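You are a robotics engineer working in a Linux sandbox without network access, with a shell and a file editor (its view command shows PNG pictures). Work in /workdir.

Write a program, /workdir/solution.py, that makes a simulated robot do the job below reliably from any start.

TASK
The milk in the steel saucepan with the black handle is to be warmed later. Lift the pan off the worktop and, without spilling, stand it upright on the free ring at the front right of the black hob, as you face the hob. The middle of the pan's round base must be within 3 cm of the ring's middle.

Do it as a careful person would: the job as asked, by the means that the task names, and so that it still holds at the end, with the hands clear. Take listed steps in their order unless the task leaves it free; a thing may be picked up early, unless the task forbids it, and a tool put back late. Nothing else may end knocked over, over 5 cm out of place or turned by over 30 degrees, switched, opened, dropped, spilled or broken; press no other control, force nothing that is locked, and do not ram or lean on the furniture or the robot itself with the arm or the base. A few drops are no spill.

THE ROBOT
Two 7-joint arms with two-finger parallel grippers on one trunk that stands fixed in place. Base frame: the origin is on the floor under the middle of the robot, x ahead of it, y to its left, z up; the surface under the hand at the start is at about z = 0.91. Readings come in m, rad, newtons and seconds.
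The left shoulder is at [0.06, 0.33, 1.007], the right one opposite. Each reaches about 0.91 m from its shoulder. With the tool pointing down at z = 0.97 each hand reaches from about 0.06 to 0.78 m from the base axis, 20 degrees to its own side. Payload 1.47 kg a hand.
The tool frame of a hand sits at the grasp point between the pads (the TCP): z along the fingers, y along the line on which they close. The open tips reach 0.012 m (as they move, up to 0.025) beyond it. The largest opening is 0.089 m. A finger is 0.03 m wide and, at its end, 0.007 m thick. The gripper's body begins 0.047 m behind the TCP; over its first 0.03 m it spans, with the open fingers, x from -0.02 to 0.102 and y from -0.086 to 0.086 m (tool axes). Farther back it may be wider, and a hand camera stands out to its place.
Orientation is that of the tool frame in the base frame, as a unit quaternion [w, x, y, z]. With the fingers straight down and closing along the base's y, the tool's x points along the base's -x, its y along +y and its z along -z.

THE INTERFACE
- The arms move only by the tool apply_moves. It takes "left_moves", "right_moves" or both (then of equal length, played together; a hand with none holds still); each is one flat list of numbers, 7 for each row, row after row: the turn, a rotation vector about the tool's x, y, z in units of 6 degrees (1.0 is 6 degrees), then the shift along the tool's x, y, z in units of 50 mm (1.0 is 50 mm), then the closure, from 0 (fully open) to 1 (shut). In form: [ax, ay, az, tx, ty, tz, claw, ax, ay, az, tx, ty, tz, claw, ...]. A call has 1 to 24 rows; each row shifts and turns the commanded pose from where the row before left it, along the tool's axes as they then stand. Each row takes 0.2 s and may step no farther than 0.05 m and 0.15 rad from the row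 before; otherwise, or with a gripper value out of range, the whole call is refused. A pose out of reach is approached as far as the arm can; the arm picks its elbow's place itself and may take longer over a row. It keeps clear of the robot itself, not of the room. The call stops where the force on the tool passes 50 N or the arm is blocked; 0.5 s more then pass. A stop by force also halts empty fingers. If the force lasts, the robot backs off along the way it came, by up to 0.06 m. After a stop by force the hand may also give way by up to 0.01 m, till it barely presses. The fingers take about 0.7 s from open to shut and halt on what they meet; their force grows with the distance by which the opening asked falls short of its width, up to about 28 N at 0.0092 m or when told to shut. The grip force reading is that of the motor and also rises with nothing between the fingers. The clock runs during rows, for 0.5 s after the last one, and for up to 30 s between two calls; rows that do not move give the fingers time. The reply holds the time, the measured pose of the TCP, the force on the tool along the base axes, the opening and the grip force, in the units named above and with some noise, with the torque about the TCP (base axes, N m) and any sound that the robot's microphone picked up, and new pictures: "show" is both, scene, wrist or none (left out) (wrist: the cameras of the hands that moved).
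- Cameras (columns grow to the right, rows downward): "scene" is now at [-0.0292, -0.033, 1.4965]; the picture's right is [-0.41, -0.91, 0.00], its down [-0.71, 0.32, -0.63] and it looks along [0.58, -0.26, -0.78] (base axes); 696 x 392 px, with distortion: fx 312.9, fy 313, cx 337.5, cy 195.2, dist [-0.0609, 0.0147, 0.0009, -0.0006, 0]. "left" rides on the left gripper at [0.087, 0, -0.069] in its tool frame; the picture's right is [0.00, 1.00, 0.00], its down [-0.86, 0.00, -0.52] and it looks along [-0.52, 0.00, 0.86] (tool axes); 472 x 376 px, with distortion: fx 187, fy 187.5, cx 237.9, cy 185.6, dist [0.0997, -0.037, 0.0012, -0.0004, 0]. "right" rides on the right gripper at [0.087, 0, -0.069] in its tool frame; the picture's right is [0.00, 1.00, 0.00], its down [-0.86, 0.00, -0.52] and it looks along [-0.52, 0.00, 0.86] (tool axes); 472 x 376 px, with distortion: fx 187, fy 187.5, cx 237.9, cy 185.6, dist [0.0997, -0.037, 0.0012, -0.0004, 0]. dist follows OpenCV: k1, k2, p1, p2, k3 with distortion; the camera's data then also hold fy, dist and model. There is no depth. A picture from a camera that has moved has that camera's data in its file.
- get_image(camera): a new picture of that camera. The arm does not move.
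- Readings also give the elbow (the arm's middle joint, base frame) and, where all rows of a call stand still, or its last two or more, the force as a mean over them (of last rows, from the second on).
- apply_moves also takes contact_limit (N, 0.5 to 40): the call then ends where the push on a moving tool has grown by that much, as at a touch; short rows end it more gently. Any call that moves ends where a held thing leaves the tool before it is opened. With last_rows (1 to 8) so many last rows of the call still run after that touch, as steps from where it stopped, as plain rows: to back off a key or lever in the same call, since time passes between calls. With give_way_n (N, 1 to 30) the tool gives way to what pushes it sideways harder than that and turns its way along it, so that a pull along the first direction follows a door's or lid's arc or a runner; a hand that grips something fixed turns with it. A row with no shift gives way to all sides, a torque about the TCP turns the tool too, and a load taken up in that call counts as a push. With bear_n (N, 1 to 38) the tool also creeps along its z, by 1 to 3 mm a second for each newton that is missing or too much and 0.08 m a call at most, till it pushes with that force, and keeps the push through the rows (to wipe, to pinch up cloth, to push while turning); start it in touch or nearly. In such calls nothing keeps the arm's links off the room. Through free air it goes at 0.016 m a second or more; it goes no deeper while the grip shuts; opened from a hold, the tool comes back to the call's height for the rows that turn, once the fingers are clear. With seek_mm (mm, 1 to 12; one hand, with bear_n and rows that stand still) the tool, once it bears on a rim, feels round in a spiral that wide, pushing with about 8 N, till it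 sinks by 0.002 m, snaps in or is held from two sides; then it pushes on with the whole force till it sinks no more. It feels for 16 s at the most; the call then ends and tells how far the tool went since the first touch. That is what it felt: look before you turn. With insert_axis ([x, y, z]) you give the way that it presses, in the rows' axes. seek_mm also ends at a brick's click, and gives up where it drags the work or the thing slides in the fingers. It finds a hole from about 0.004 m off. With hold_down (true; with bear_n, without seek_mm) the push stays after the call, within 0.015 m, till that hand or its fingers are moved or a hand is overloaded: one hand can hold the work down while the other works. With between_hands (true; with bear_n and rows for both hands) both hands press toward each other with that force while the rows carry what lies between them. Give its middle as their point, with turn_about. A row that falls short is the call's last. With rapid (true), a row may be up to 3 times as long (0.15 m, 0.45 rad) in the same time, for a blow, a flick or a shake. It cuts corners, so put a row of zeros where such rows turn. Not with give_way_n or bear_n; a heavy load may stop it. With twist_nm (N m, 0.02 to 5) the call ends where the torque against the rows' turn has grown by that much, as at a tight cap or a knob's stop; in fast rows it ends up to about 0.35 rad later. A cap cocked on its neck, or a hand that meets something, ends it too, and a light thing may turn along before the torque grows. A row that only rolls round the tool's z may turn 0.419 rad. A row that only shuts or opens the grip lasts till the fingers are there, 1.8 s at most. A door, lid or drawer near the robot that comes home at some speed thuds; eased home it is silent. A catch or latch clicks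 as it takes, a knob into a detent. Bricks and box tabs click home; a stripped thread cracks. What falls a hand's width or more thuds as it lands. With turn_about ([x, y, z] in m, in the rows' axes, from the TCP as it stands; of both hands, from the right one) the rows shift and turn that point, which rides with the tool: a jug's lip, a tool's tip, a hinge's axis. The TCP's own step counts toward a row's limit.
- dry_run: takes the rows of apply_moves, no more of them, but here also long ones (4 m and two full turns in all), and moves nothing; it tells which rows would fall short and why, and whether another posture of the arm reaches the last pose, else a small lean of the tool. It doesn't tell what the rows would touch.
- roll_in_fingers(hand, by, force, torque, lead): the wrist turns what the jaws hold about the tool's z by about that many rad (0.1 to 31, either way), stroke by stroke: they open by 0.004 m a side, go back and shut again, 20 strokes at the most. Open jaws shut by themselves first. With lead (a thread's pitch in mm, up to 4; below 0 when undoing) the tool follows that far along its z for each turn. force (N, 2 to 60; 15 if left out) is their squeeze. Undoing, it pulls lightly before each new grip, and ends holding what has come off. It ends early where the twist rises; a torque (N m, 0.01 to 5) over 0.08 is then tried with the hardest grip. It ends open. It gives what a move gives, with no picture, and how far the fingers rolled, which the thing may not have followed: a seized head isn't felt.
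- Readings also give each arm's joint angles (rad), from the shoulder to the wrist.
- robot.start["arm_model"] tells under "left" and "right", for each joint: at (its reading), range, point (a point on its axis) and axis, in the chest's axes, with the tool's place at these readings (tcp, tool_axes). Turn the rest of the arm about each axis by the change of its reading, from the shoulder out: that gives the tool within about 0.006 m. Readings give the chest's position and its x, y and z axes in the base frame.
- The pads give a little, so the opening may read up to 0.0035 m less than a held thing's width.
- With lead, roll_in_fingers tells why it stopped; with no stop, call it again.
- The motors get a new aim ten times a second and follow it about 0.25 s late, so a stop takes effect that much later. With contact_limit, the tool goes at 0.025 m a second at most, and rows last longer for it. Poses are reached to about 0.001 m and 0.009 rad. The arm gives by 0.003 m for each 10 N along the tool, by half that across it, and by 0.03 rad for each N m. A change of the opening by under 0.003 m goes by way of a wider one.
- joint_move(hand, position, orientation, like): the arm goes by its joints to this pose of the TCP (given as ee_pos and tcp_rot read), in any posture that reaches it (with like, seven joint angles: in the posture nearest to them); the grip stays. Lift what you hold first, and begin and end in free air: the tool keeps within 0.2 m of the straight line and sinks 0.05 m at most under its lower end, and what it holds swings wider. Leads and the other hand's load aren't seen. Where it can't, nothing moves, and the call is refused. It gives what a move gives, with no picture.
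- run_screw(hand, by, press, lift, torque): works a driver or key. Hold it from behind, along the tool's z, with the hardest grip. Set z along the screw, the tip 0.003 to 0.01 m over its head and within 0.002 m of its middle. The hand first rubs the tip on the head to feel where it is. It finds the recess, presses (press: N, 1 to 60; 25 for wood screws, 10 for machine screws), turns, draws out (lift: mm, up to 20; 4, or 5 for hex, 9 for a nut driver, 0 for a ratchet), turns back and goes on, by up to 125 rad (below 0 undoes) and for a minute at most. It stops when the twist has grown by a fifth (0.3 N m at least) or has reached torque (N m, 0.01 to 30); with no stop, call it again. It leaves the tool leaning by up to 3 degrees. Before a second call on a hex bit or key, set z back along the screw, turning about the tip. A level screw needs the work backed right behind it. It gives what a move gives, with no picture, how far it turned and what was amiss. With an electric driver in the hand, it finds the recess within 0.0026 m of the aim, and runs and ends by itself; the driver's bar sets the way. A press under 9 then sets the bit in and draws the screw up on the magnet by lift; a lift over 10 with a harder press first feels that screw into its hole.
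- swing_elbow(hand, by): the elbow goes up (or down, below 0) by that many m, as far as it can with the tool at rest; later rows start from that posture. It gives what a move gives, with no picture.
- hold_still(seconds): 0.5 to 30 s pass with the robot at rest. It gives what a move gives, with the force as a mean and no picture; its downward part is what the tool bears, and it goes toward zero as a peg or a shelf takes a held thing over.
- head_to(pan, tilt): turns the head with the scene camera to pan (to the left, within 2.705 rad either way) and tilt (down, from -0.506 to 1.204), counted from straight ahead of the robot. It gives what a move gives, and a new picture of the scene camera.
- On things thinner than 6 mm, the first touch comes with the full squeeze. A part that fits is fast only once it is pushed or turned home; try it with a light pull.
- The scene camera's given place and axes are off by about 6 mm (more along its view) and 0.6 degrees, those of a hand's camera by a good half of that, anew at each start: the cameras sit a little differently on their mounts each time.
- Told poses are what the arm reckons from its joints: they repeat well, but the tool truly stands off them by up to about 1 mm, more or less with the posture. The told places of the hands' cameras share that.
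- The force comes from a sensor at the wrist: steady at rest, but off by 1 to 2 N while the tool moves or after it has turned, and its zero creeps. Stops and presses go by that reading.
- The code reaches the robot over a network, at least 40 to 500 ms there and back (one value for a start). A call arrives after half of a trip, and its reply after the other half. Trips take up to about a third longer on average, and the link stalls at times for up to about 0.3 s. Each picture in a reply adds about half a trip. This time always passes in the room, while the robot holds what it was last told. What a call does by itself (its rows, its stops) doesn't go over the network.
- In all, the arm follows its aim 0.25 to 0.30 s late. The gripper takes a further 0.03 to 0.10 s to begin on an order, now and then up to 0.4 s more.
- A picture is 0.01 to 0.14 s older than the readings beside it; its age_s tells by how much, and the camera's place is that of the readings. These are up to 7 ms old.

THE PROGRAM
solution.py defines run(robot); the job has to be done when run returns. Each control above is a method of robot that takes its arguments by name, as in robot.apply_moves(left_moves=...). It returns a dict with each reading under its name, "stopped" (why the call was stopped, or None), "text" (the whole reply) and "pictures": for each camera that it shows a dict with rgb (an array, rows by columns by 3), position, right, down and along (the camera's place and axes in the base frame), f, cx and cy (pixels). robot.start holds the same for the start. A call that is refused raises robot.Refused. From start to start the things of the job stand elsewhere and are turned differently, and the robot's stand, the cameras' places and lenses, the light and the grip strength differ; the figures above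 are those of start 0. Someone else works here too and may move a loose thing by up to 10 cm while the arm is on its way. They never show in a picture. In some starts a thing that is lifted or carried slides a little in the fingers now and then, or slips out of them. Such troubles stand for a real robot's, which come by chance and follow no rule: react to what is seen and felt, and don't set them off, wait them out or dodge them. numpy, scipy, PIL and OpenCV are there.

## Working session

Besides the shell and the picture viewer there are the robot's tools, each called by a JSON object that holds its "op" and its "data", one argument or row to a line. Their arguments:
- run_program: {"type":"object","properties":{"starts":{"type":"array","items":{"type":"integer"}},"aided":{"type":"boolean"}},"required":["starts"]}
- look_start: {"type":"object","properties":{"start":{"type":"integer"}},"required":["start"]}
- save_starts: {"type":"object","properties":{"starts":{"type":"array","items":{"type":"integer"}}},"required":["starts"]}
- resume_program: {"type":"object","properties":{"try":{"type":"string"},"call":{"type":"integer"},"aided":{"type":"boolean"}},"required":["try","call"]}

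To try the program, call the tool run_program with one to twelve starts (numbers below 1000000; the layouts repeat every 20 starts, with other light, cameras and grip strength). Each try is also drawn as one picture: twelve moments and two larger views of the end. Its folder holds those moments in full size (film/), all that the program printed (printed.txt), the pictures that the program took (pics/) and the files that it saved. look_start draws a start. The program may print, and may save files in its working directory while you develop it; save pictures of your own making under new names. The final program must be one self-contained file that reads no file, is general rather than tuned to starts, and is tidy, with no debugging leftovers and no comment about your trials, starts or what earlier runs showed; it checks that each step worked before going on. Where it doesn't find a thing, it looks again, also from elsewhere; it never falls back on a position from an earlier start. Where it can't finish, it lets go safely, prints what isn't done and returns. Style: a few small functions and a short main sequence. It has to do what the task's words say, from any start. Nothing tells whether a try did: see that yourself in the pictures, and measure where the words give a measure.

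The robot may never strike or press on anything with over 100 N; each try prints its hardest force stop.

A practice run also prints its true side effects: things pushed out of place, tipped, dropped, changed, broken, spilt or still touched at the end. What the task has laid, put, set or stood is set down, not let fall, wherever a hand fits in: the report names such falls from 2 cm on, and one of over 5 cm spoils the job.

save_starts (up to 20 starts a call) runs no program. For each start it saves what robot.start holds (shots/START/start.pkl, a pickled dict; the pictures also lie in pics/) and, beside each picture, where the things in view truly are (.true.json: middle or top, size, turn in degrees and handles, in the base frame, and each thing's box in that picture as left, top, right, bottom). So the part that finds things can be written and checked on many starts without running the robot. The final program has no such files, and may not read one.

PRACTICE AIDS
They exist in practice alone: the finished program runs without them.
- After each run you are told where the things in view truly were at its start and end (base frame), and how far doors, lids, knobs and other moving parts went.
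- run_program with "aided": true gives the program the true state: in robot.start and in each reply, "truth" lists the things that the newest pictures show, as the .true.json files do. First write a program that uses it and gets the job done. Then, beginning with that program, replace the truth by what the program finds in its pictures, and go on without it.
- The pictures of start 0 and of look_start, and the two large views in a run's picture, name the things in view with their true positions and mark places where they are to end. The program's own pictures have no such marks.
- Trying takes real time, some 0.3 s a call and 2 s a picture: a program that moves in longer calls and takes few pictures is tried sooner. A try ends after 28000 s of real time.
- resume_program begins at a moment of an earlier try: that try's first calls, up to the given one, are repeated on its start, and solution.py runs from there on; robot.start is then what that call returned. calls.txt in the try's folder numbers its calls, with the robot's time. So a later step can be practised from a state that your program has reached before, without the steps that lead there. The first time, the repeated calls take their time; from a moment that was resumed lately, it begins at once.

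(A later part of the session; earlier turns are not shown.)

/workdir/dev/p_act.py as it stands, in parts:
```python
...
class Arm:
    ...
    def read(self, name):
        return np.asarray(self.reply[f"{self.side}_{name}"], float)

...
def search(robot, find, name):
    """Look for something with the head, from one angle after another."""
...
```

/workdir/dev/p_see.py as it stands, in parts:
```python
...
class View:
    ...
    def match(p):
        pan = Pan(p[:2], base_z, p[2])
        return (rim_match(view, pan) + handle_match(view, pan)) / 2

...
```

```bash
cd /workdir && cat runs/007_start21/log.txt | cut -c1-210
```

```text
  0.0 run<_run_code start [] p[0.358,-0.158,1.219] F[0.0,0.0,0.0] T[0.0,0.0,0.0] gap 0.0888/0.0 q[1.1,-0.4,-0.4,1.6,-0.2,1.8,-2.5]
      TRUE milk pan [0.489, -0.114, 0.986, -90.0, 0.0] {'centre': [0.486, -0.189, 0.959], 'tilt': 0, 'foot_top_z': [0.91, 1.008]}
      TRUE hob front right ring [0.527, 0.129, 0.916] 
  3.2 run<run apply_moves [13]
  4.2 stand_by<run apply_moves [1] p[0.358,-0.158,1.24] F[0.2,-0.3,-0.3] T[0.06,0.02,0.0] gap 0.0888/0.1 q[1.1,-0.3,-0.4,1.5,-0.1,1.9,-2.5]
  5.7 stand_by<run joint_move ['right'] p[0.42,-0.25,1.28] F[-0.1,0.3,-0.1] T[-0.03,-0.02,-0.01] gap 0.0888/0.0 q[1.6,-0.3,-1.0,1.2,-0.3,2.1,-2.7]
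  7.0 search<run head_to [0.0,0.8]
      dbg {'ring': [0.831, 0.303], 'find_hob1': [0.54, 0.142]}
 10.2 search<run head_to [0.0,0.8]
      dbg {'pan': [0.495, 0.736, 0.615, 0.349], 'find_pan1': [0.501, -0.106, -89.492]}
 16.4 measure_from_above<take_handle apply_moves [18] p[0.452,-0.17,1.105] F[-1.1,1.8,1.0] T[-0.3,-0.07,-0.08] gap 0.0888/0.1 q[1.1,-0.6,-0.6,2.2,-0.2,1.0,-1.1]
 -1.0 check_unmoved<measure_from_above get_image ['scene']
      dbg {'rim': 0.504, 'find_rim1': [0.501, -0.104]}
 -1.0 measure_from_above<take_handle get_image ['right']
      dbg {'pan': [0.454, 0.613, 0.534, 0.247], 'find_pan1': [0.486, -0.112, -89.407]}
 20.9 take_handle<run apply_moves [12] p[0.431,-0.252,1.064] F[0.5,0.4,1.5] T[-0.12,0.23,0.03] gap 0.052/0.0 q[0.5,-0.8,-0.8,3.0,-1.0,-0.4,-1.5]
 -1.0 check_unmoved<take_handle get_image ['scene']
      dbg {'rim': 0.521, 'find_rim1': [0.501, -0.105]}
 24.9 take_handle<run apply_moves [3,5] p[0.432,-0.253,0.992] F[-0.2,0.0,0.2] T[-0.01,0.02,-0.02] gap 0.052/0.0 q[0.5,-0.3,-0.9,3.1,-0.8,-0.9,-1.7]
 -1.0 check_unmoved<take_handle get_image ['scene']
      dbg {'rim': 0.515, 'find_rim1': [0.501, -0.105]}
 28.6 take_handle<run apply_moves [3,4] p[0.487,-0.223,0.974] F[0.3,-0.3,-0.3] T[0.02,-0.03,0.04] gap 0.052/0.0 q[0.7,0.1,-0.8,2.9,-0.7,-1.1,-1.5]
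 -1.0 check_unmoved<take_handle get_image ['scene']
      dbg {'rim': 0.51, 'find_rim1': [0.501, -0.104]}
 30.3 downward_force<take_handle hold_still [0.5] p[0.487,-0.223,0.974] F[-0.2,-0.2,0.0] T[0.0,-0.02,0.0] gap 0.052/0.0 q[0.7,0.1,-0.8,2.9,-0.7,-1.1,-1.5]
 32.0 grip<take_handle apply_moves [3] p[0.487,-0.223,0.973] F[-0.1,-0.9,0.0] T[-0.06,0.01,0.02] gap 0.0196/28.0 q[0.7,0.1,-0.8,2.9,-0.7,-1.1,-1.5]
 34.5 carry<bring_over_ring apply_moves [9] p[0.487,-0.224,1.008] F[0.1,0.0,-6.5] T[-0.57,-0.01,-0.02] gap 0.0196/28.2 q[0.7,-0.2,-0.8,2.9,-0.7,-0.9,-1.6]
      TRUE milk pan [0.489, -0.114, 1.022, -90.0, 1.0] {'centre': [0.486, -0.189, 0.995], 'tilt': 1, 'foot_top_z': [0.943, 1.046]}
 35.7 downward_force<carry hold_still [0.5] p[0.487,-0.224,1.008] F[0.2,0.0,-6.6] T[-0.57,-0.02,0.01] gap 0.0196/27.7 q[0.7,-0.2,-0.8,2.9,-0.7,-0.9,-1.6]
 38.7 carry<bring_over_ring apply_moves [11] p[0.5,-0.141,1.008] F[0.1,0.0,-6.5] T[-0.6,0.0,0.0] gap 0.0196/27.6 q[0.9,-0.1,-0.6,2.9,-0.2,-0.9,-1.7]
      TRUE milk pan [0.502, -0.031, 1.023, -90.0, 1.0] {'centre': [0.499, -0.106, 0.995], 'tilt': 1, 'foot_top_z': [0.944, 1.046]}
 39.9 downward_force<carry hold_still [0.5] p[0.5,-0.141,1.008] F[0.0,-0.1,-6.3] T[-0.59,0.02,0.02] gap 0.0196/28.2 q[0.9,-0.1,-0.6,2.9,-0.2,-0.9,-1.7]
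 42.8 carry<bring_over_ring apply_moves [11] p[0.513,-0.059,1.008] F[-0.2,0.0,-6.5] T[-0.58,-0.02,-0.01] gap 0.0196/28.1 q[1.0,0.1,-0.4,2.7,0.1,-0.9,-1.7]
      TRUE milk pan [0.516, 0.051, 1.023, -90.0, 1.0] {'centre': [0.512, -0.024, 0.995], 'tilt': 1, 'foot_top_z': [0.943, 1.047]}
 44.0 downward_force<carry hold_still [0.5] p[0.513,-0.059,1.008] F[0.1,-0.1,-6.3] T[-0.58,0.01,0.02] gap 0.0196/28.0 q[1.0,0.1,-0.4,2.7,0.1,-0.9,-1.7]
 47.7 carry<bring_over_ring apply_moves [11] p[0.526,0.025,1.009] F[0.4,0.1,-6.5] T[-0.57,0.0,0.01] gap 0.0196/27.9 q[1.1,0.2,-0.3,2.5,0.4,-0.8,-1.8]
      TRUE milk pan [0.528, 0.134, 1.024, -90.0, 1.0] {'centre': [0.525, 0.059, 0.996], 'tilt': 1, 'foot_top_z': [0.946, 1.047]}
 48.8 downward_force<carry hold_still [0.5] p[0.526,0.024,1.009] F[0.1,0.0,-6.6] T[-0.57,-0.02,0.0] gap 0.0196/27.5 q[1.1,0.2,-0.3,2.5,0.4,-0.8,-1.8]
 -1.0 bring_over_ring<run get_image ['scene']
      dbg {'rim': 0.722, 'find_rim1': [0.547, 0.148]}
 50.4 carry<bring_over_ring apply_moves [2] p[0.519,0.018,1.009] F[0.6,-0.1,-6.5] T[-0.57,0.02,0.04] gap 0.0196/27.5 q[1.1,0.2,-0.3,2.5,0.4,-0.8,-1.8]
      TRUE milk pan [0.521, 0.127, 1.024, -90.0, 1.0] {'centre': [0.518, 0.052, 0.996], 'tilt': 1, 'foot_top_z': [0.944, 1.048]}
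 51.6 downward_force<carry hold_still [0.5] p[0.519,0.018,1.009] F[0.3,0.1,-6.7] T[-0.56,-0.02,0.01] gap 0.0196/28.0 q[1.1,0.2,-0.3,2.5,0.4,-0.8,-1.8]
 -1.0 bring_over_ring<run get_image ['scene']
      dbg {'rim': 0.724, 'find_rim1': [0.539, 0.141]}
 56.1 set_down_and_let_go<run apply_moves [20,3] p[0.519,0.018,0.978] F[0.0,0.2,-3.0] T[-0.23,-0.16,0.0] gap 0.0196/28.2 q[1.1,0.3,-0.3,2.5,0.3,-0.9,-1.7] STOP stopped in row 17 (right hand): the force on the t
      TRUE milk pan [0.524, 0.128, 0.992, -91.0, 0.0] {'centre': [0.518, 0.053, 0.965], 'tilt': 0, 'foot_top_z': [0.916, 1.015]}
 59.4 grip<set_down_and_let_go apply_moves [8] p[0.519,0.018,0.977] F[-0.1,-0.1,0.2] T[0.0,0.01,0.01] gap 0.052/0.0 q[1.1,0.3,-0.3,2.5,0.3,-0.9,-1.7]
 61.1 set_down_and_let_go<run apply_moves [5] p[0.463,-0.01,0.997] F[-0.2,-0.3,0.4] T[0.0,0.03,0.02] gap 0.052/0.0 q[1.2,0.1,-0.3,2.7,0.5,-0.9,-1.9]
 64.6 stand_by<set_down_and_let_go apply_moves [10] p[0.465,-0.011,1.24] F[-0.1,-0.3,0.5] T[-0.03,0.05,0.01] gap 0.052/0.2 q[-0.1,-0.6,0.8,2.3,0.9,0.1,-2.2]
 67.7 stand_by<set_down_and_let_go joint_move ['right'] p[0.42,-0.25,1.28] F[-0.3,-0.5,-1.9] T[0.08,-0.06,-0.05] gap 0.052/0.1 q[1.6,-0.3,-1.0,1.2,-0.3,2.1,-2.7]
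 68.9 search<run head_to [0.0,0.8]
      dbg {'pan': [0.696, 0.51, 0.603, 0.399], 'find_pan1': [0.543, 0.141, -90.61], 'find_pan2': [0.537, 0.14, -90.286]}
 73.0 _run_code<_run_module_as_main end [] p[0.42,-0.25,1.28] F[-0.3,-0.4,-1.8] T[0.07,-0.06,-0.04] gap 0.052/0.0 q[1.6,-0.3,-1.0,1.2,-0.3,2.1,-2.7]
```

View /workdir/runs/007_start21/film.png

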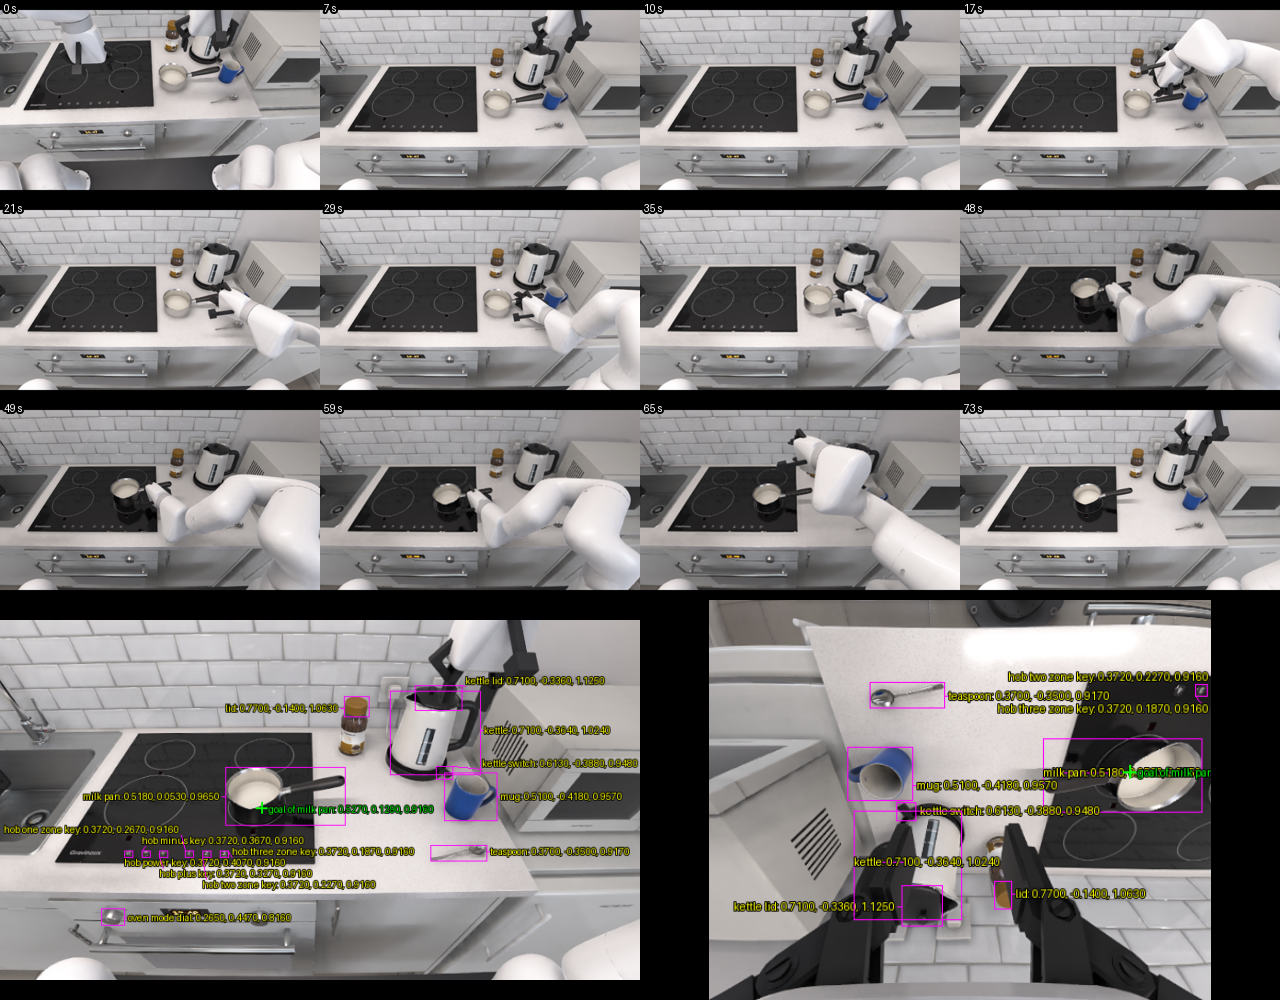

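```bash
cd /workdir && cat > dev/summ.py <<'E'
import sys,re,glob,ast,numpy as np
for d in sorted(sum([glob.glob(a) for a in sys.argv[1:]],[])):
    L=open(d+'/log.txt').read().splitlines(); pan=ring=None; werr=[]; ev=[]; tilt=0; last=''; q4=0; gaps=[]; sc=[]; low=9
    for l in L:
        m=re.match(r'\s+TRUE (.*?) (\[.*?\])',l)
        if m:
            v=np.array(ast.literal_eval(m[2]))
            if m[1]=='milk pan':
                if pan is not None and not any(k in last for k in('carry','set_down','grip')): ev.append('PAN %s at %s'%(np.round(v-pan,3).tolist(),last[:45]))
                pan=v; tilt=max(tilt,v[4])
            elif 'ring' in m[1]: ring=v
            else: ev.append('%s->%s at %s'%(m[1],v,last[:30]))
        elif l.startswith('      dbg'):
            D=ast.literal_eval(l[10:].replace('nan','0'))
            if "['right']" in last and 'get_image' in last:
                for k in D:
                    if k.startswith('find_pan') and pan is not None: werr.append(np.round(np.r_[(np.array(D[k][:2])-pan[:2])*1000,D[k][2]-pan[3]],0).tolist())
            if 'pan' in D: sc.append('%.2f/%.2f'%tuple(D['pan'][:2]))
        else:
            last=l
            if 'STOP' in l and 'set_down' not in l or 'TXT' in l or 'REFUSED' in l: ev.append(l[:50]+'..'+l[l.find('STOP'):][:70]+(l[l.find('TXT'):][:90] if 'TXT' in l else ''))
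            m=re.search(r'gap ([\d.]+)/([\d.]+) q(\[.*?\])',l)
            if m:
                q4=max(q4,ast.literal_eval(m[3])[3])
                if 'carry' in l: gaps.append(float(m[1])); gf=m[2]
    err=np.round((pan[:2]-ring[:2])*1000,0) if pan is not None and ring is not None else None
    print(d[5:],'err',err,'yaw',pan is not None and pan[3],'tilt',tilt,'wrist',werr,'gap',gaps and (min(gaps),max(gaps),gf),'q4',q4,' '.join(sc),'|',' '.join(open(d+'/printed.txt').read().split('\n'))[:200].replace('the pan stands ','').replace(' from the middle of the ring',''))
    for e in ev: print('     ',e)
E
python3 dev/summ.py 'runs/007_*'
```

```text
007_start21 err [-3. -1.] yaw -91.0 tilt 1.0 wrist [[-3.0, 2.0, 1.0]] gap (0.0196, 0.0196, '28.0') q4 3.1 0.49/0.74 0.45/0.61 0.70/0.51 | Done: 4 mm. 
007_start22 err [-2.  0.] yaw -93.0 tilt 2.0 wrist [[0.0, 1.0, 0.0]] gap (0.0191, 0.0191, '25.4') q4 2.8 0.56/0.65 0.46/0.72 0.83/0.46 | Done: 4 mm. 
007_start25 err [ 3. -2.] yaw -91.0 tilt 1.0 wrist [[-5.0, -1.0, 1.0]] gap (0.0195, 0.0195, '27.7') q4 2.8 0.47/0.57 0.37/0.69 0.81/0.53 | Done: 2 mm. 
       59.6 stand_by<set_down_and_let_go apply_moves [9]..)TXT right hand out of reach,approached as far as the arm can: row 7 (row 7: joint 7 at its
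007_start38 err [-5. -2.] yaw -93.0 tilt 3.0 wrist [[-5.0, -1.0, 1.0]] gap (0.0192, 0.0195, '27.9') q4 2.7 0.50/0.57 0.43/0.71 0.76/0.56 | Done: 4 mm. 
```

{"op": "run_program", "data": {
  "starts": [103,104,106,107,108,109,110,111,112,113],
  "aided": true
}}

```text
start 103: the program ran to its end; ended at 71 s after 32 calls; force stops 0; side effects: none; picture: runs/008_start103/film.png
truly, at the start (base frame, m): milk pan middle [0.5, -0.167, 0.959], turned -90.0 degrees; hob front right ring top [0.527, 0.129, 0.916], turned -90.0 degrees; hob four zone key middle [0.372, 0.147, 0.916], slid to -0.0 (shut 0.0, open 0.002); hob three zone key middle [0.372, 0.187, 0.916], slid to -0.0 (shut 0.0, open 0.002); hob two zone key middle [0.372, 0.227, 0.916], slid to -0.0 (shut 0.0, open 0.002); hob one zone key middle [0.372, 0.267, 0.916], slid to -0.0 (shut 0.0, open 0.002); hob plus key middle [0.372, 0.327, 0.916], slid to -0.0 (shut 0.0, open 0.002); hob minus key middle [0.372, 0.367, 0.916], slid to -0.0 (shut 0.0, open 0.002); hob power key middle [0.372, 0.407, 0.916], slid to -0.0 (shut 0.0, open 0.002); oven temperature dial middle [0.265, 0.107, 0.816], turned to 0.0 degrees (shut 0.0, open 260.0); teaspoon middle [0.37, -0.35, 0.917], turned -80.0 degrees; mug middle [0.51, -0.418, 0.957], turned -90.0 degrees; kettle lid middle [0.71, -0.336, 1.125], turned to -0.0 degrees (shut 0.0, open 82.0); kettle switch middle [0.613, -0.388, 0.948], turned to 0.0 degrees (shut 0.0, open 14.0); lid middle [0.77, -0.14, 1.063], turned -90.0 degrees
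truly, at the end (base frame, m): milk pan middle [0.522, 0.049, 0.965], turned -91.0 degrees; hob front right ring top [0.527, 0.129, 0.916], turned -90.0 degrees; hob power key middle [0.372, 0.407, 0.916], slid to -0.0 (shut 0.0, open 0.002); hob minus key middle [0.372, 0.367, 0.916], slid to -0.0 (shut 0.0, open 0.002); kettle lid middle [0.71, -0.336, 1.125], turned to -0.0 degrees (shut 0.0, open 82.0); hob plus key middle [0.372, 0.327, 0.916], slid to -0.0 (shut 0.0, open 0.002); mug middle [0.51, -0.418, 0.957], turned -90.0 degrees; hob one zone key middle [0.372, 0.267, 0.916], slid to -0.0 (shut 0.0, open 0.002); teaspoon middle [0.37, -0.35, 0.917], turned -80.0 degrees; oven mode dial middle [0.265, 0.447, 0.816], turned to 0.0 degrees (shut 0.0, open 270.0); hob two zone key middle [0.372, 0.227, 0.916], slid to -0.0 (shut 0.0, open 0.002); kettle switch middle [0.613, -0.388, 0.948], turned to 0.0 degrees (shut 0.0, open 14.0); kettle middle [0.71, -0.364, 1.024], turned -90.0 degrees; lid middle [0.77, -0.14, 1.063], turned -90.0 degrees; hob three zone key middle [0.372, 0.187, 0.916], slid to -0.0 (shut 0.0, open 0.002)
truly, parts that move: hob four zone key slides from 0 (shut) to 2 (open) mm: -0 at the start, -0 to -0 on the way, -0 at the end; hob three zone key slides from 0 (shut) to 2 (open) mm: -0 at the start, -0 to -0 on the way, -0 at the end; hob two zone key slides from 0 (shut) to 2 (open) mm: -0 at the start, -0 to -0 on the way, -0 at the end; hob one zone key slides from 0 (shut) to 2 (open) mm: -0 at the start, -0 to -0 on the way, -0 at the end; hob plus key slides from 0 (shut) to 2 (open) mm: -0 at the start, -0 to -0 on the way, -0 at the end; hob minus key slides from 0 (shut) to 2 (open) mm: -0 at the start, -0 to -0 on the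 way, -0 at the end; hob power key slides from 0 (shut) to 2 (open) mm: -0 at the start, -0 to -0 on the way, -0 at the end; oven temperature dial turns from 0 (shut) to 260 (open) degrees: 0 at the start, 0 to 0 on the way, 0 at the end
Done: the pan stands 4 mm from the middle of the ring.

start 104: the program ran to its end; ended at 92 s after 36 calls; force stops 0; side effects: none; picture: runs/008_start104/film.png
truly, at the start (base frame, m): milk pan middle [0.615, -0.165, 0.959], turned -90.0 degrees; hob front right ring top [0.627, 0.129, 0.916], turned -90.0 degrees; hob three zone key middle [0.472, 0.186, 0.916], slid to -0.0 (shut 0.0, open 0.002); hob two zone key middle [0.472, 0.226, 0.916], slid to -0.0 (shut 0.0, open 0.002); hob four zone key middle [0.472, 0.146, 0.916], slid to -0.0 (shut 0.0, open 0.002); hob one zone key middle [0.472, 0.266, 0.916], slid to -0.0 (shut 0.0, open 0.002); microwave door middle [0.586, -0.744, 0.991], turned to 0.0 degrees (shut 0.0, open 100.0); hob plus key middle [0.472, 0.326, 0.916], slid to -0.0 (shut 0.0, open 0.002); teaspoon middle [0.47, -0.35, 0.917], turned -80.0 degrees; hob minus key middle [0.472, 0.366, 0.916], slid to -0.0 (shut 0.0, open 0.002); hob power key middle [0.472, 0.406, 0.916], slid to -0.0 (shut 0.0, open 0.002); mug middle [0.61, -0.418, 0.957], turned -90.0 degrees; oven temperature dial middle [0.365, 0.107, 0.816], turned to 0.0 degrees (shut 0.0, open 260.0); microwave power dial middle [0.558, -0.974, 1.044], turned to 180.0 degrees (shut 0.0, open 180.0); oven mode dial middle [0.365, 0.447, 0.816], turned to 0.0 degrees (shut 0.0, open 270.0)
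truly, at the end (base frame, m): milk pan middle [0.615, -0.165, 0.959], turned -90.0 degrees; hob front right ring top [0.627, 0.129, 0.916], turned -90.0 degrees; hob power key middle [0.472, 0.406, 0.916], slid to -0.0 (shut 0.0, open 0.002); hob minus key middle [0.472, 0.366, 0.916], slid to -0.0 (shut 0.0, open 0.002); teaspoon middle [0.47, -0.35, 0.917], turned -80.0 degrees; hob plus key middle [0.472, 0.326, 0.916], slid to -0.0 (shut 0.0, open 0.002); mug middle [0.61, -0.418, 0.957], turned -90.0 degrees; oven mode dial middle [0.365, 0.447, 0.816], turned to 0.0 degrees (shut 0.0, open 270.0); hob one zone key middle [0.472, 0.266, 0.916], slid to -0.0 (shut 0.0, open 0.002); kettle lid middle [0.81, -0.336, 1.125], turned to -0.0 degrees (shut 0.0, open 82.0); hob two zone key middle [0.472, 0.226, 0.916], slid to -0.0 (shut 0.0, open 0.002)
truly, parts that move: hob three zone key slides from 0 (shut) to 2 (open) mm: -0 at the start, -0 to -0 on the way, -0 at the end; hob two zone key slides from 0 (shut) to 2 (open) mm: -0 at the start, -0 to -0 on the way, -0 at the end; hob four zone key slides from 0 (shut) to 2 (open) mm: -0 at the start, -0 to -0 on the way, -0 at the end; hob one zone key slides from 0 (shut) to 2 (open) mm: -0 at the start, -0 to -0 on the way, -0 at the end; microwave door turns from 0 (shut) to 100 (open) degrees: 0 at the start, 0 to 0 on the way, 0 at the end; hob plus key slides from 0 (shut) to 2 (open) mm: -0 at the start, -0 to -0 on the way, -0 at the end; hob minus key slides from 0 (shut) to 2 (open) mm: -0 at the start, -0 to -0 on the way, -0 at the end; hob power key slides from 0 (shut) to 2 (open) mm: -0 at the start, -0 to -0 on the way, -0 at the end
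Starting over: the pan is no longer where it was.
Starting over: the pan is no longer where it was.
Starting over: the pan is no longer where it was.
Starting over: the pan is no longer where it was.
Starting over: the pan is no longer where it was.
Starting over: the pan is no longer where it was.
Not done: the pan stands 22.8 cm from the middle of the ring.

start 106: the program ran to its end; ended at 74 s after 35 calls; force stops 0; side effects: none; picture: runs/008_start106/film.png
truly, at the start (base frame, m): milk pan middle [0.494, -0.234, 0.959], turned -90.0 degrees; hob front right ring top [0.526, 0.079, 0.916], turned -90.0 degrees; teaspoon middle [0.37, -0.4, 0.917], turned -80.0 degrees; hob four zone key middle [0.372, 0.097, 0.916], slid to -0.0 (shut 0.0, open 0.002); hob three zone key middle [0.372, 0.137, 0.916], slid to -0.0 (shut 0.0, open 0.002); hob two zone key middle [0.372, 0.177, 0.916], slid to -0.0 (shut 0.0, open 0.002); mug middle [0.51, -0.468, 0.957], turned -90.0 degrees; hob one zone key middle [0.372, 0.217, 0.916], slid to -0.0 (shut 0.0, open 0.002); hob plus key middle [0.372, 0.277, 0.916], slid to -0.0 (shut 0.0, open 0.002); kettle switch middle [0.613, -0.437, 0.948], turned to 0.0 degrees (shut 0.0, open 14.0); hob minus key middle [0.372, 0.317, 0.916], slid to -0.0 (shut 0.0, open 0.002); kettle lid middle [0.711, -0.385, 1.125], turned to -0.0 degrees (shut 0.0, open 82.0); hob power key middle [0.372, 0.357, 0.916], slid to -0.0 (shut 0.0, open 0.002); kettle middle [0.71, -0.413, 1.024], turned -90.0 degrees; lid middle [0.77, -0.19, 1.063], turned -90.0 degrees; oven temperature dial middle [0.265, 0.057, 0.816], turned to 0.0 degrees (shut 0.0, open 260.0)
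truly, at the end (base frame, m): milk pan middle [0.52, 0.001, 0.965], turned -92.0 degrees; hob front right ring top [0.526, 0.079, 0.916], turned -90.0 degrees; hob power key middle [0.372, 0.357, 0.916], slid to -0.0 (shut 0.0, open 0.002); kettle lid middle [0.711, -0.385, 1.125], turned to -0.0 degrees (shut 0.0, open 82.0); hob minus key middle [0.372, 0.317, 0.916], slid to -0.0 (shut 0.0, open 0.002); hob plus key middle [0.372, 0.277, 0.916], slid to -0.0 (shut 0.0, open 0.002); mug middle [0.51, -0.468, 0.957], turned -90.0 degrees; teaspoon middle [0.37, -0.4, 0.917], turned -80.0 degrees; oven mode dial middle [0.265, 0.397, 0.816], turned to 0.0 degrees (shut 0.0, open 270.0); hob one zone key middle [0.372, 0.217, 0.916], slid to -0.0 (shut 0.0, open 0.002); lid middle [0.77, -0.19, 1.063], turned -90.0 degrees; kettle switch middle [0.613, -0.437, 0.948], turned to 0.0 degrees (shut 0.0, open 14.0); kettle middle [0.71, -0.413, 1.024], turned -90.0 degrees; hob two zone key middle [0.372, 0.177, 0.916], slid to -0.0 (shut 0.0, open 0.002)
truly, parts that move: hob four zone key slides from 0 (shut) to 2 (open) mm: -0 at the start, -0 to -0 on the way, -0 at the end; hob three zone key slides from 0 (shut) to 2 (open) mm: -0 at the start, -0 to -0 on the way, -0 at the end; hob two zone key slides from 0 (shut) to 2 (open) mm: -0 at the start, -0 to -0 on the way, -0 at the end; hob one zone key slides from 0 (shut) to 2 (open) mm: -0 at the start, -0 to -0 on the way, -0 at the end; hob plus key slides from 0 (shut) to 2 (open) mm: -0 at the start, -0 to -0 on the way, -0 at the end; kettle switch turns from 0 (shut) to 14 (open) degrees: 0 at the start, 0 to 0 on the way, 0 at the end; hob minus key slides from 0 (shut) to 2 (open) mm: -0 at the start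, -0 to -0 on the way, -0 at the end; kettle lid turns from 0 (shut) to 82 (open) degrees: -0 at the start, -0 to -0 on the way, -0 at the end
Done: the pan stands 3 mm from the middle of the ring.

start 107: the program ran to its end; ended at 81 s after 35 calls; force stops 0; side effects: none; picture: runs/008_start107/film.png
truly, at the start (base frame, m): milk pan middle [0.588, -0.116, 0.959], turned -90.0 degrees; hob front right ring top [0.626, 0.179, 0.916], turned -90.0 degrees; microwave door middle [0.586, -0.694, 0.991], turned to 0.0 degrees (shut 0.0, open 100.0); hob four zone key middle [0.472, 0.197, 0.916], slid to -0.0 (shut 0.0, open 0.002); hob three zone key middle [0.472, 0.237, 0.916], slid to -0.0 (shut 0.0, open 0.002); microwave power dial middle [0.558, -0.923, 1.044], turned to 180.0 degrees (shut 0.0, open 180.0); hob two zone key middle [0.472, 0.277, 0.916], slid to -0.0 (shut 0.0, open 0.002); hob one zone key middle [0.472, 0.317, 0.916], slid to -0.0 (shut 0.0, open 0.002); microwave timer dial middle [0.558, -0.923, 0.947], turned to 0.0 degrees (shut 0.0, open 300.0); hob plus key middle [0.472, 0.377, 0.916], slid to -0.0 (shut 0.0, open 0.002); oven temperature dial middle [0.365, 0.157, 0.816], turned to 0.0 degrees (shut 0.0, open 260.0); mug middle [0.61, -0.368, 0.957], turned -90.0 degrees; microwave turntable middle [0.751, -0.702, 0.898], turned to 0.0 degrees (shut 0.0, open 90.0); hob minus key middle [0.472, 0.417, 0.916], slid to -0.0 (shut 0.0, open 0.002); teaspoon middle [0.47, -0.3, 0.917], turned -80.0 degrees; hob power key middle [0.472, 0.457, 0.916], slid to -0.0 (shut 0.0, open 0.002)
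truly, at the end (base frame, m): milk pan middle [0.62, 0.102, 0.965], turned -91.0 degrees; hob front right ring top [0.626, 0.179, 0.916], turned -90.0 degrees; hob power key middle [0.472, 0.457, 0.916], slid to -0.0 (shut 0.0, open 0.002); hob minus key middle [0.472, 0.417, 0.916], slid to -0.0 (shut 0.0, open 0.002); hob plus key middle [0.472, 0.377, 0.916], slid to -0.0 (shut 0.0, open 0.002); teaspoon middle [0.47, -0.3, 0.917], turned -80.0 degrees; mug middle [0.61, -0.368, 0.957], turned -90.0 degrees; hob one zone key middle [0.472, 0.317, 0.916], slid to -0.0 (shut 0.0, open 0.002); oven mode dial middle [0.365, 0.497, 0.816], turned to 0.0 degrees (shut 0.0, open 270.0); hob two zone key middle [0.472, 0.277, 0.916], slid to -0.0 (shut 0.0, open 0.002); kettle lid middle [0.811, -0.285, 1.125], turned to -0.0 degrees (shut 0.0, open 82.0); hob three zone key middle [0.472, 0.237, 0.916], slid to -0.0 (shut 0.0, open 0.002)
truly, parts that move: microwave door turns from 0 (shut) to 100 (open) degrees: 0 at the start, 0 to 0 on the way, 0 at the end; hob four zone key slides from 0 (shut) to 2 (open) mm: -0 at the start, -0 to -0 on the way, -0 at the end; hob three zone key slides from 0 (shut) to 2 (open) mm: -0 at the start, -0 to -0 on the way, -0 at the end; microwave power dial turns from 0 (shut) to 180 (open) degrees: 180 at the start, 180 to 180 on the way, 180 at the end; hob two zone key slides from 0 (shut) to 2 (open) mm: -0 at the start, -0 to -0 on the way, -0 at the end; hob one zone key slides from 0 (shut) to 2 (open) mm: -0 at the start, -0 to -0 on the way, -0 at the end; microwave timer dial turns from 0 (shut) to 300 (open) degrees: 0 at the start, 0 to 0 on the way, 0 at the end; hob plus key slides from 0 (shut) to 2 (open) mm: -0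 at the start, -0 to -0 on the way, -0 at the end
Done: the pan stands 6 mm from the middle of the ring.

start 108: the program ran to its end; ended at 81 s after 35 calls; force stops 0; side effects: none; picture: runs/008_start108/film.png
truly, at the start (base frame, m): milk pan middle [0.492, -0.203, 0.959], turned -90.0 degrees; hob front right ring top [0.527, 0.129, 0.916], turned -90.0 degrees; hob four zone key middle [0.372, 0.147, 0.916], slid to -0.0 (shut 0.0, open 0.002); hob three zone key middle [0.372, 0.187, 0.916], slid to -0.0 (shut 0.0, open 0.002); hob two zone key middle [0.372, 0.227, 0.916], slid to -0.0 (shut 0.0, open 0.002); hob one zone key middle [0.372, 0.267, 0.916], slid to -0.0 (shut 0.0, open 0.002); hob plus key middle [0.372, 0.327, 0.916], slid to -0.0 (shut 0.0, open 0.002); hob minus key middle [0.372, 0.367, 0.916], slid to -0.0 (shut 0.0, open 0.002); oven temperature dial middle [0.265, 0.107, 0.816], turned to 0.0 degrees (shut 0.0, open 260.0); teaspoon middle [0.37, -0.35, 0.917], turned -80.0 degrees; hob power key middle [0.372, 0.407, 0.916], slid to -0.0 (shut 0.0, open 0.002); mug middle [0.51, -0.418, 0.957], turned -90.0 degrees; kettle lid middle [0.71, -0.336, 1.125], turned to -0.0 degrees (shut 0.0, open 82.0); kettle switch middle [0.613, -0.388, 0.948], turned to 0.0 degrees (shut 0.0, open 14.0); lid middle [0.77, -0.14, 1.063], turned -90.0 degrees
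truly, at the end (base frame, m): milk pan middle [0.518, 0.055, 0.965], turned -93.0 degrees; hob front right ring top [0.527, 0.129, 0.916], turned -90.0 degrees; hob power key middle [0.372, 0.407, 0.916], slid to -0.0 (shut 0.0, open 0.002); hob minus key middle [0.372, 0.367, 0.916], slid to -0.0 (shut 0.0, open 0.002); kettle lid middle [0.71, -0.336, 1.125], turned to -0.0 degrees (shut 0.0, open 82.0); hob plus key middle [0.372, 0.327, 0.916], slid to -0.0 (shut 0.0, open 0.002); mug middle [0.51, -0.418, 0.957], turned -90.0 degrees; hob one zone key middle [0.372, 0.267, 0.916], slid to -0.0 (shut 0.0, open 0.002); teaspoon middle [0.37, -0.35, 0.917], turned -80.0 degrees; oven mode dial middle [0.265, 0.447, 0.816], turned to 0.0 degrees (shut 0.0, open 270.0); hob two zone key middle [0.372, 0.227, 0.916], slid to -0.0 (shut 0.0, open 0.002); kettle switch middle [0.613, -0.388, 0.948], turned to 0.0 degrees (shut 0.0, open 14.0); kettle middle [0.71, -0.364, 1.024], turned -90.0 degrees; lid middle [0.77, -0.14, 1.063], turned -90.0 degrees; hob three zone key middle [0.372, 0.187, 0.916], slid to -0.0 (shut 0.0, open 0.002)
truly, parts that move: hob four zone key slides from 0 (shut) to 2 (open) mm: -0 at the start, -0 to -0 on the way, -0 at the end; hob three zone key slides from 0 (shut) to 2 (open) mm: -0 at the start, -0 to -0 on the way, -0 at the end; hob two zone key slides from 0 (shut) to 2 (open) mm: -0 at the start, -0 to -0 on the way, -0 at the end; hob one zone key slides from 0 (shut) to 2 (open) mm: -0 at the start, -0 to -0 on the way, -0 at the end; hob plus key slides from 0 (shut) to 2 (open) mm: -0 at the start, -0 to -0 on the way, -0 at the end; hob minus key slides from 0 (shut) to 2 (open) mm: -0 at the start, -0 to -0 on the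 way, -0 at the end; oven temperature dial turns from 0 (shut) to 260 (open) degrees: 0 at the start, 0 to 0 on the way, 0 at the end; hob power key slides from 0 (shut) to 2 (open) mm: -0 at the start, -0 to -0 on the way, -0 at the end
Done: the pan stands 4 mm from the middle of the ring.

start 109: the program ran to its end; ended at 74 s after 35 calls; force stops 0; side effects: none; picture: runs/008_start109/film.png
truly, at the start (base frame, m): milk pan middle [0.556, -0.164, 0.959], turned -90.0 degrees; hob front right ring top [0.577, 0.129, 0.916], turned -90.0 degrees; hob three zone key middle [0.422, 0.186, 0.916], slid to -0.0 (shut 0.0, open 0.002); hob four zone key middle [0.422, 0.146, 0.916], slid to -0.0 (shut 0.0, open 0.002); hob two zone key middle [0.422, 0.226, 0.916], slid to -0.0 (shut 0.0, open 0.002); hob one zone key middle [0.422, 0.266, 0.916], slid to -0.0 (shut 0.0, open 0.002); hob plus key middle [0.422, 0.326, 0.916], slid to -0.0 (shut 0.0, open 0.002); hob minus key middle [0.422, 0.366, 0.916], slid to -0.0 (shut 0.0, open 0.002); hob power key middle [0.422, 0.406, 0.916], slid to -0.0 (shut 0.0, open 0.002); teaspoon middle [0.42, -0.35, 0.917], turned -80.0 degrees; oven temperature dial middle [0.315, 0.107, 0.816], turned to 0.0 degrees (shut 0.0, open 260.0); mug middle [0.56, -0.418, 0.957], turned -90.0 degrees; kettle lid middle [0.76, -0.336, 1.125], turned to -0.0 degrees (shut 0.0, open 82.0)
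truly, at the end (base frame, m): milk pan middle [0.571, 0.053, 0.965], turned -91.0 degrees; hob front right ring top [0.577, 0.129, 0.916], turned -90.0 degrees; hob power key middle [0.422, 0.406, 0.916], slid to -0.0 (shut 0.0, open 0.002); hob minus key middle [0.422, 0.366, 0.916], slid to -0.0 (shut 0.0, open 0.002); hob plus key middle [0.422, 0.326, 0.916], slid to -0.0 (shut 0.0, open 0.002); kettle lid middle [0.76, -0.336, 1.125], turned to -0.0 degrees (shut 0.0, open 82.0); teaspoon middle [0.42, -0.35, 0.917], turned -80.0 degrees; mug middle [0.56, -0.418, 0.957], turned -90.0 degrees; hob one zone key middle [0.422, 0.266, 0.916], slid to -0.0 (shut 0.0, open 0.002); oven mode dial middle [0.315, 0.447, 0.816], turned to 0.0 degrees (shut 0.0, open 270.0); hob two zone key middle [0.422, 0.226, 0.916], slid to -0.0 (shut 0.0, open 0.002); kettle switch middle [0.663, -0.388, 0.948], turned to 0.0 degrees (shut 0.0, open 14.0); hob three zone key middle [0.422, 0.186, 0.916], slid to -0.0 (shut 0.0, open 0.002)
truly, parts that move: hob three zone key slides from 0 (shut) to 2 (open) mm: -0 at the start, -0 to -0 on the way, -0 at the end; hob four zone key slides from 0 (shut) to 2 (open) mm: -0 at the start, -0 to -0 on the way, -0 at the end; hob two zone key slides from 0 (shut) to 2 (open) mm: -0 at the start, -0 to -0 on the way, -0 at the end; hob one zone key slides from 0 (shut) to 2 (open) mm: -0 at the start, -0 to -0 on the way, -0 at the end; hob plus key slides from 0 (shut) to 2 (open) mm: -0 at the start, -0 to -0 on the way, -0 at the end; hob minus key slides from 0 (shut) to 2 (open) mm: -0 at the start, -0 to -0 on the way, -0 at the end; hob power key slides from 0 (shut) to 2 (open) mm: -0 at the start, -0 to -0 on the way, -0 at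 the end; oven temperature dial turns from 0 (shut) to 260 (open) degrees: 0 at the start, 0 to 0 on the way, 0 at the end
Done: the pan stands 1 mm from the middle of the ring.

start 110: the program ran to its end; ended at 75 s after 32 calls; force stops 0; side effects: none; picture: runs/008_start110/film.png
truly, at the start (base frame, m): milk pan middle [0.548, -0.165, 0.959], turned -90.0 degrees; hob front right ring top [0.577, 0.129, 0.916], turned -90.0 degrees; hob three zone key middle [0.422, 0.186, 0.916], slid to -0.0 (shut 0.0, open 0.002); hob two zone key middle [0.422, 0.226, 0.916], slid to -0.0 (shut 0.0, open 0.002); hob four zone key middle [0.422, 0.146, 0.916], slid to -0.0 (shut 0.0, open 0.002); hob one zone key middle [0.422, 0.266, 0.916], slid to -0.0 (shut 0.0, open 0.002); hob plus key middle [0.422, 0.326, 0.916], slid to -0.0 (shut 0.0, open 0.002); hob minus key middle [0.422, 0.366, 0.916], slid to -0.0 (shut 0.0, open 0.002); teaspoon middle [0.42, -0.35, 0.917], turned -80.0 degrees; hob power key middle [0.422, 0.406, 0.916], slid to -0.0 (shut 0.0, open 0.002); oven temperature dial middle [0.315, 0.107, 0.816], turned to 0.0 degrees (shut 0.0, open 260.0); mug middle [0.56, -0.418, 0.957], turned -90.0 degrees; kettle lid middle [0.76, -0.336, 1.125], turned to -0.0 degrees (shut 0.0, open 82.0)
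truly, at the end (base frame, m): milk pan middle [0.574, 0.054, 0.965], turned -91.0 degrees; hob front right ring top [0.577, 0.129, 0.916], turned -90.0 degrees; hob power key middle [0.422, 0.406, 0.916], slid to -0.0 (shut 0.0, open 0.002); hob minus key middle [0.422, 0.366, 0.916], slid to -0.0 (shut 0.0, open 0.002); hob plus key middle [0.422, 0.326, 0.916], slid to -0.0 (shut 0.0, open 0.002); kettle lid middle [0.76, -0.336, 1.125], turned to -0.0 degrees (shut 0.0, open 82.0); teaspoon middle [0.42, -0.35, 0.917], turned -80.0 degrees; mug middle [0.56, -0.418, 0.957], turned -90.0 degrees; hob one zone key middle [0.422, 0.266, 0.916], slid to -0.0 (shut 0.0, open 0.002); oven mode dial middle [0.315, 0.447, 0.816], turned to 0.0 degrees (shut 0.0, open 270.0); hob two zone key middle [0.422, 0.226, 0.916], slid to -0.0 (shut 0.0, open 0.002); kettle switch middle [0.663, -0.388, 0.948], turned to 0.0 degrees (shut 0.0, open 14.0); hob three zone key middle [0.422, 0.186, 0.916], slid to -0.0 (shut 0.0, open 0.002)
truly, parts that move: hob three zone key slides from 0 (shut) to 2 (open) mm: -0 at the start, -0 to -0 on the way, -0 at the end; hob two zone key slides from 0 (shut) to 2 (open) mm: -0 at the start, -0 to -0 on the way, -0 at the end; hob four zone key slides from 0 (shut) to 2 (open) mm: -0 at the start, -0 to -0 on the way, -0 at the end; hob one zone key slides from 0 (shut) to 2 (open) mm: -0 at the start, -0 to -0 on the way, -0 at the end; hob plus key slides from 0 (shut) to 2 (open) mm: -0 at the start, -0 to -0 on the way, -0 at the end; hob minus key slides from 0 (shut) to 2 (open) mm: -0 at the start, -0 to -0 on the way, -0 at the end; hob power key slides from 0 (shut) to 2 (open) mm: -0 at the start, -0 to -0 on the way, -0 at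 the end; oven temperature dial turns from 0 (shut) to 260 (open) degrees: 0 at the start, 0 to 0 on the way, 0 at the end
Done: the pan stands 2 mm from the middle of the ring.

start 111: the program ran to its end; ended at 76 s after 35 calls; force stops 0; side effects: none; picture: runs/008_start111/film.png
truly, at the start (base frame, m): milk pan middle [0.536, -0.197, 0.959], turned -90.0 degrees; hob front right ring top [0.577, 0.129, 0.916], turned -90.0 degrees; hob four zone key middle [0.422, 0.146, 0.916], slid to -0.0 (shut 0.0, open 0.002); hob three zone key middle [0.422, 0.186, 0.916], slid to -0.0 (shut 0.0, open 0.002); hob two zone key middle [0.422, 0.226, 0.916], slid to -0.0 (shut 0.0, open 0.002); hob one zone key middle [0.422, 0.266, 0.916], slid to -0.0 (shut 0.0, open 0.002); teaspoon middle [0.42, -0.35, 0.917], turned -80.0 degrees; hob plus key middle [0.422, 0.326, 0.916], slid to -0.0 (shut 0.0, open 0.002); hob minus key middle [0.422, 0.366, 0.916], slid to -0.0 (shut 0.0, open 0.002); oven temperature dial middle [0.315, 0.107, 0.816], turned to 0.0 degrees (shut 0.0, open 260.0); mug middle [0.56, -0.418, 0.957], turned -90.0 degrees; hob power key middle [0.422, 0.406, 0.916], slid to -0.0 (shut 0.0, open 0.002); kettle switch middle [0.663, -0.388, 0.948], turned to 0.0 degrees (shut 0.0, open 14.0); kettle lid middle [0.76, -0.336, 1.125], turned to -0.0 degrees (shut 0.0, open 82.0)
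truly, at the end (base frame, m): milk pan middle [0.57, 0.052, 0.965], turned -91.0 degrees; hob front right ring top [0.577, 0.129, 0.916], turned -90.0 degrees; hob power key middle [0.422, 0.406, 0.916], slid to -0.0 (shut 0.0, open 0.002); hob minus key middle [0.422, 0.366, 0.916], slid to -0.0 (shut 0.0, open 0.002); hob plus key middle [0.422, 0.326, 0.916], slid to -0.0 (shut 0.0, open 0.002); kettle lid middle [0.76, -0.336, 1.125], turned to -0.0 degrees (shut 0.0, open 82.0); teaspoon middle [0.42, -0.35, 0.917], turned -80.0 degrees; mug middle [0.56, -0.418, 0.957], turned -90.0 degrees; hob one zone key middle [0.422, 0.266, 0.916], slid to -0.0 (shut 0.0, open 0.002); oven mode dial middle [0.315, 0.447, 0.816], turned to 0.0 degrees (shut 0.0, open 270.0); hob two zone key middle [0.422, 0.226, 0.916], slid to -0.0 (shut 0.0, open 0.002); kettle switch middle [0.663, -0.388, 0.948], turned to 0.0 degrees (shut 0.0, open 14.0); hob three zone key middle [0.422, 0.186, 0.916], slid to -0.0 (shut 0.0, open 0.002)
truly, parts that move: hob four zone key slides from 0 (shut) to 2 (open) mm: -0 at the start, -0 to -0 on the way, -0 at the end; hob three zone key slides from 0 (shut) to 2 (open) mm: -0 at the start, -0 to -0 on the way, -0 at the end; hob two zone key slides from 0 (shut) to 2 (open) mm: -0 at the start, -0 to -0 on the way, -0 at the end; hob one zone key slides from 0 (shut) to 2 (open) mm: -0 at the start, -0 to -0 on the way, -0 at the end; hob plus key slides from 0 (shut) to 2 (open) mm: -0 at the start, -0 to -0 on the way, -0 at the end; hob minus key slides from 0 (shut) to 2 (open) mm: -0 at the start, -0 to -0 on the way, -0 at the end; oven temperature dial turns from 0 (shut) to 260 (open) degrees: 0 at the start, 0 to 0 on the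 way, 0 at the end; hob power key slides from 0 (shut) to 2 (open) mm: -0 at the start, -0 to -0 on the way, -0 at the end
Done: the pan stands 2 mm from the middle of the ring.

start 112: the program ran to its end; ended at 86 s after 35 calls; force stops 0; side effects: none; picture: runs/008_start112/film.png
truly, at the start (base frame, m): milk pan middle [0.548, -0.233, 0.959], turned -90.0 degrees; hob front right ring top [0.577, 0.079, 0.916], turned -90.0 degrees; hob four zone key middle [0.422, 0.096, 0.916], slid to -0.0 (shut 0.0, open 0.002); hob three zone key middle [0.422, 0.136, 0.916], slid to -0.0 (shut 0.0, open 0.002); hob two zone key middle [0.422, 0.176, 0.916], slid to -0.0 (shut 0.0, open 0.002); hob one zone key middle [0.422, 0.216, 0.916], slid to -0.0 (shut 0.0, open 0.002); hob plus key middle [0.422, 0.276, 0.916], slid to -0.0 (shut 0.0, open 0.002); microwave door middle [0.536, -0.794, 0.991], turned to 0.0 degrees (shut 0.0, open 100.0); teaspoon middle [0.42, -0.4, 0.917], turned -80.0 degrees; hob minus key middle [0.422, 0.316, 0.916], slid to -0.0 (shut 0.0, open 0.002); mug middle [0.56, -0.468, 0.957], turned -90.0 degrees; hob power key middle [0.422, 0.356, 0.916], slid to -0.0 (shut 0.0, open 0.002); oven temperature dial middle [0.315, 0.057, 0.816], turned to 0.0 degrees (shut 0.0, open 260.0); kettle switch middle [0.663, -0.438, 0.948], turned to 0.0 degrees (shut 0.0, open 14.0); microwave power dial middle [0.508, -1.024, 1.044], turned to 180.0 degrees (shut 0.0, open 180.0)
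truly, at the end (base frame, m): milk pan middle [0.565, 0.003, 0.965], turned -96.0 degrees; hob front right ring top [0.577, 0.079, 0.916], turned -90.0 degrees; hob power key middle [0.422, 0.356, 0.916], slid to -0.0 (shut 0.0, open 0.002); hob minus key middle [0.422, 0.316, 0.916], slid to -0.0 (shut 0.0, open 0.002); hob plus key middle [0.422, 0.276, 0.916], slid to -0.0 (shut 0.0, open 0.002); kettle lid middle [0.76, -0.386, 1.125], turned to -0.0 degrees (shut 0.0, open 82.0); teaspoon middle [0.42, -0.4, 0.917], turned -80.0 degrees; mug middle [0.56, -0.468, 0.957], turned -90.0 degrees; oven mode dial middle [0.315, 0.397, 0.816], turned to 0.0 degrees (shut 0.0, open 270.0); hob one zone key middle [0.422, 0.216, 0.916], slid to -0.0 (shut 0.0, open 0.002)
truly, parts that move: hob four zone key slides from 0 (shut) to 2 (open) mm: -0 at the start, -0 to -0 on the way, -0 at the end; hob three zone key slides from 0 (shut) to 2 (open) mm: -0 at the start, -0 to -0 on the way, -0 at the end; hob two zone key slides from 0 (shut) to 2 (open) mm: -0 at the start, -0 to -0 on the way, -0 at the end; hob one zone key slides from 0 (shut) to 2 (open) mm: -0 at the start, -0 to -0 on the way, -0 at the end; hob plus key slides from 0 (shut) to 2 (open) mm: -0 at the start, -0 to -0 on the way, -0 at the end; microwave door turns from 0 (shut) to 100 (open) degrees: 0 at the start, 0 to 0 on the way, 0 at the end; hob minus key slides from 0 (shut) to 2 (open) mm: -0 at the start, -0 to -0 on the way, -0 at the end; hob power key slides from 0 (shut) to 2 (open) mm: -0 at the start, -0 to -0 on the way, -0 at the end
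Done: the pan stands 2 mm from the middle of the ring.

start 113: the program ran to its end; ended at 80 s after 38 calls; force stops 0; side effects: none; picture: runs/008_start113/film.png
truly, at the start (base frame, m): milk pan middle [0.625, -0.177, 0.959], turned -90.0 degrees; hob front right ring top [0.627, 0.129, 0.916], turned -90.0 degrees; hob three zone key middle [0.472, 0.186, 0.916], slid to -0.0 (shut 0.0, open 0.002); hob four zone key middle [0.472, 0.146, 0.916], slid to -0.0 (shut 0.0, open 0.002); hob two zone key middle [0.472, 0.226, 0.916], slid to -0.0 (shut 0.0, open 0.002); hob one zone key middle [0.472, 0.266, 0.916], slid to -0.0 (shut 0.0, open 0.002); hob plus key middle [0.472, 0.326, 0.916], slid to -0.0 (shut 0.0, open 0.002); teaspoon middle [0.47, -0.35, 0.917], turned -80.0 degrees; hob minus key middle [0.472, 0.366, 0.916], slid to -0.0 (shut 0.0, open 0.002); hob power key middle [0.472, 0.406, 0.916], slid to -0.0 (shut 0.0, open 0.002); oven temperature dial middle [0.365, 0.107, 0.816], turned to 0.0 degrees (shut 0.0, open 260.0); mug middle [0.61, -0.418, 0.957], turned -90.0 degrees
truly, at the end (base frame, m): milk pan middle [0.604, 0.059, 0.965], turned -105.0 degrees; hob front right ring top [0.627, 0.129, 0.916], turned -90.0 degrees; hob power key middle [0.472, 0.406, 0.916], slid to -0.0 (shut 0.0, open 0.002); hob minus key middle [0.472, 0.366, 0.916], slid to -0.0 (shut 0.0, open 0.002); teaspoon middle [0.47, -0.35, 0.917], turned -80.0 degrees; hob plus key middle [0.472, 0.326, 0.916], slid to -0.0 (shut 0.0, open 0.002); mug middle [0.61, -0.418, 0.957], turned -90.0 degrees; oven mode dial middle [0.365, 0.447, 0.816], turned to 0.0 degrees (shut 0.0, open 270.0); hob one zone key middle [0.472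, 0.266, 0.916], slid to -0.0 (shut 0.0, open 0.002); kettle lid middle [0.81, -0.336, 1.125], turned to -0.0 degrees (shut 0.0, open 82.0); hob two zone key middle [0.472, 0.226, 0.916], slid to -0.0 (shut 0.0, open 0.002)
truly, parts that move: hob three zone key slides from 0 (shut) to 2 (open) mm: -0 at the start, -0 to -0 on the way, -0 at the end; hob four zone key slides from 0 (shut) to 2 (open) mm: -0 at the start, -0 to -0 on the way, -0 at the end; hob two zone key slides from 0 (shut) to 2 (open) mm: -0 at the start, -0 to -0 on the way, -0 at the end; hob one zone key slides from 0 (shut) to 2 (open) mm: -0 at the start, -0 to -0 on the way, -0 at the end; hob plus key slides from 0 (shut) to 2 (open) mm: -0 at the start, -0 to -0 on the way, -0 at the end; hob minus key slides from 0 (shut) to 2 (open) mm: -0 at the start, -0 to -0 on the way, -0 at the end; hob power key slides from 0 (shut) to 2 (open) mm: -0 at the start, -0 to -0 on the way, -0 at the end; oven temperature dial turns from 0 (shut) to 260 (open) degrees: 0 at the start, 0 to 0 on the way, 0 at the end
Done: the pan stands 2 mm from the middle of the ring.
```

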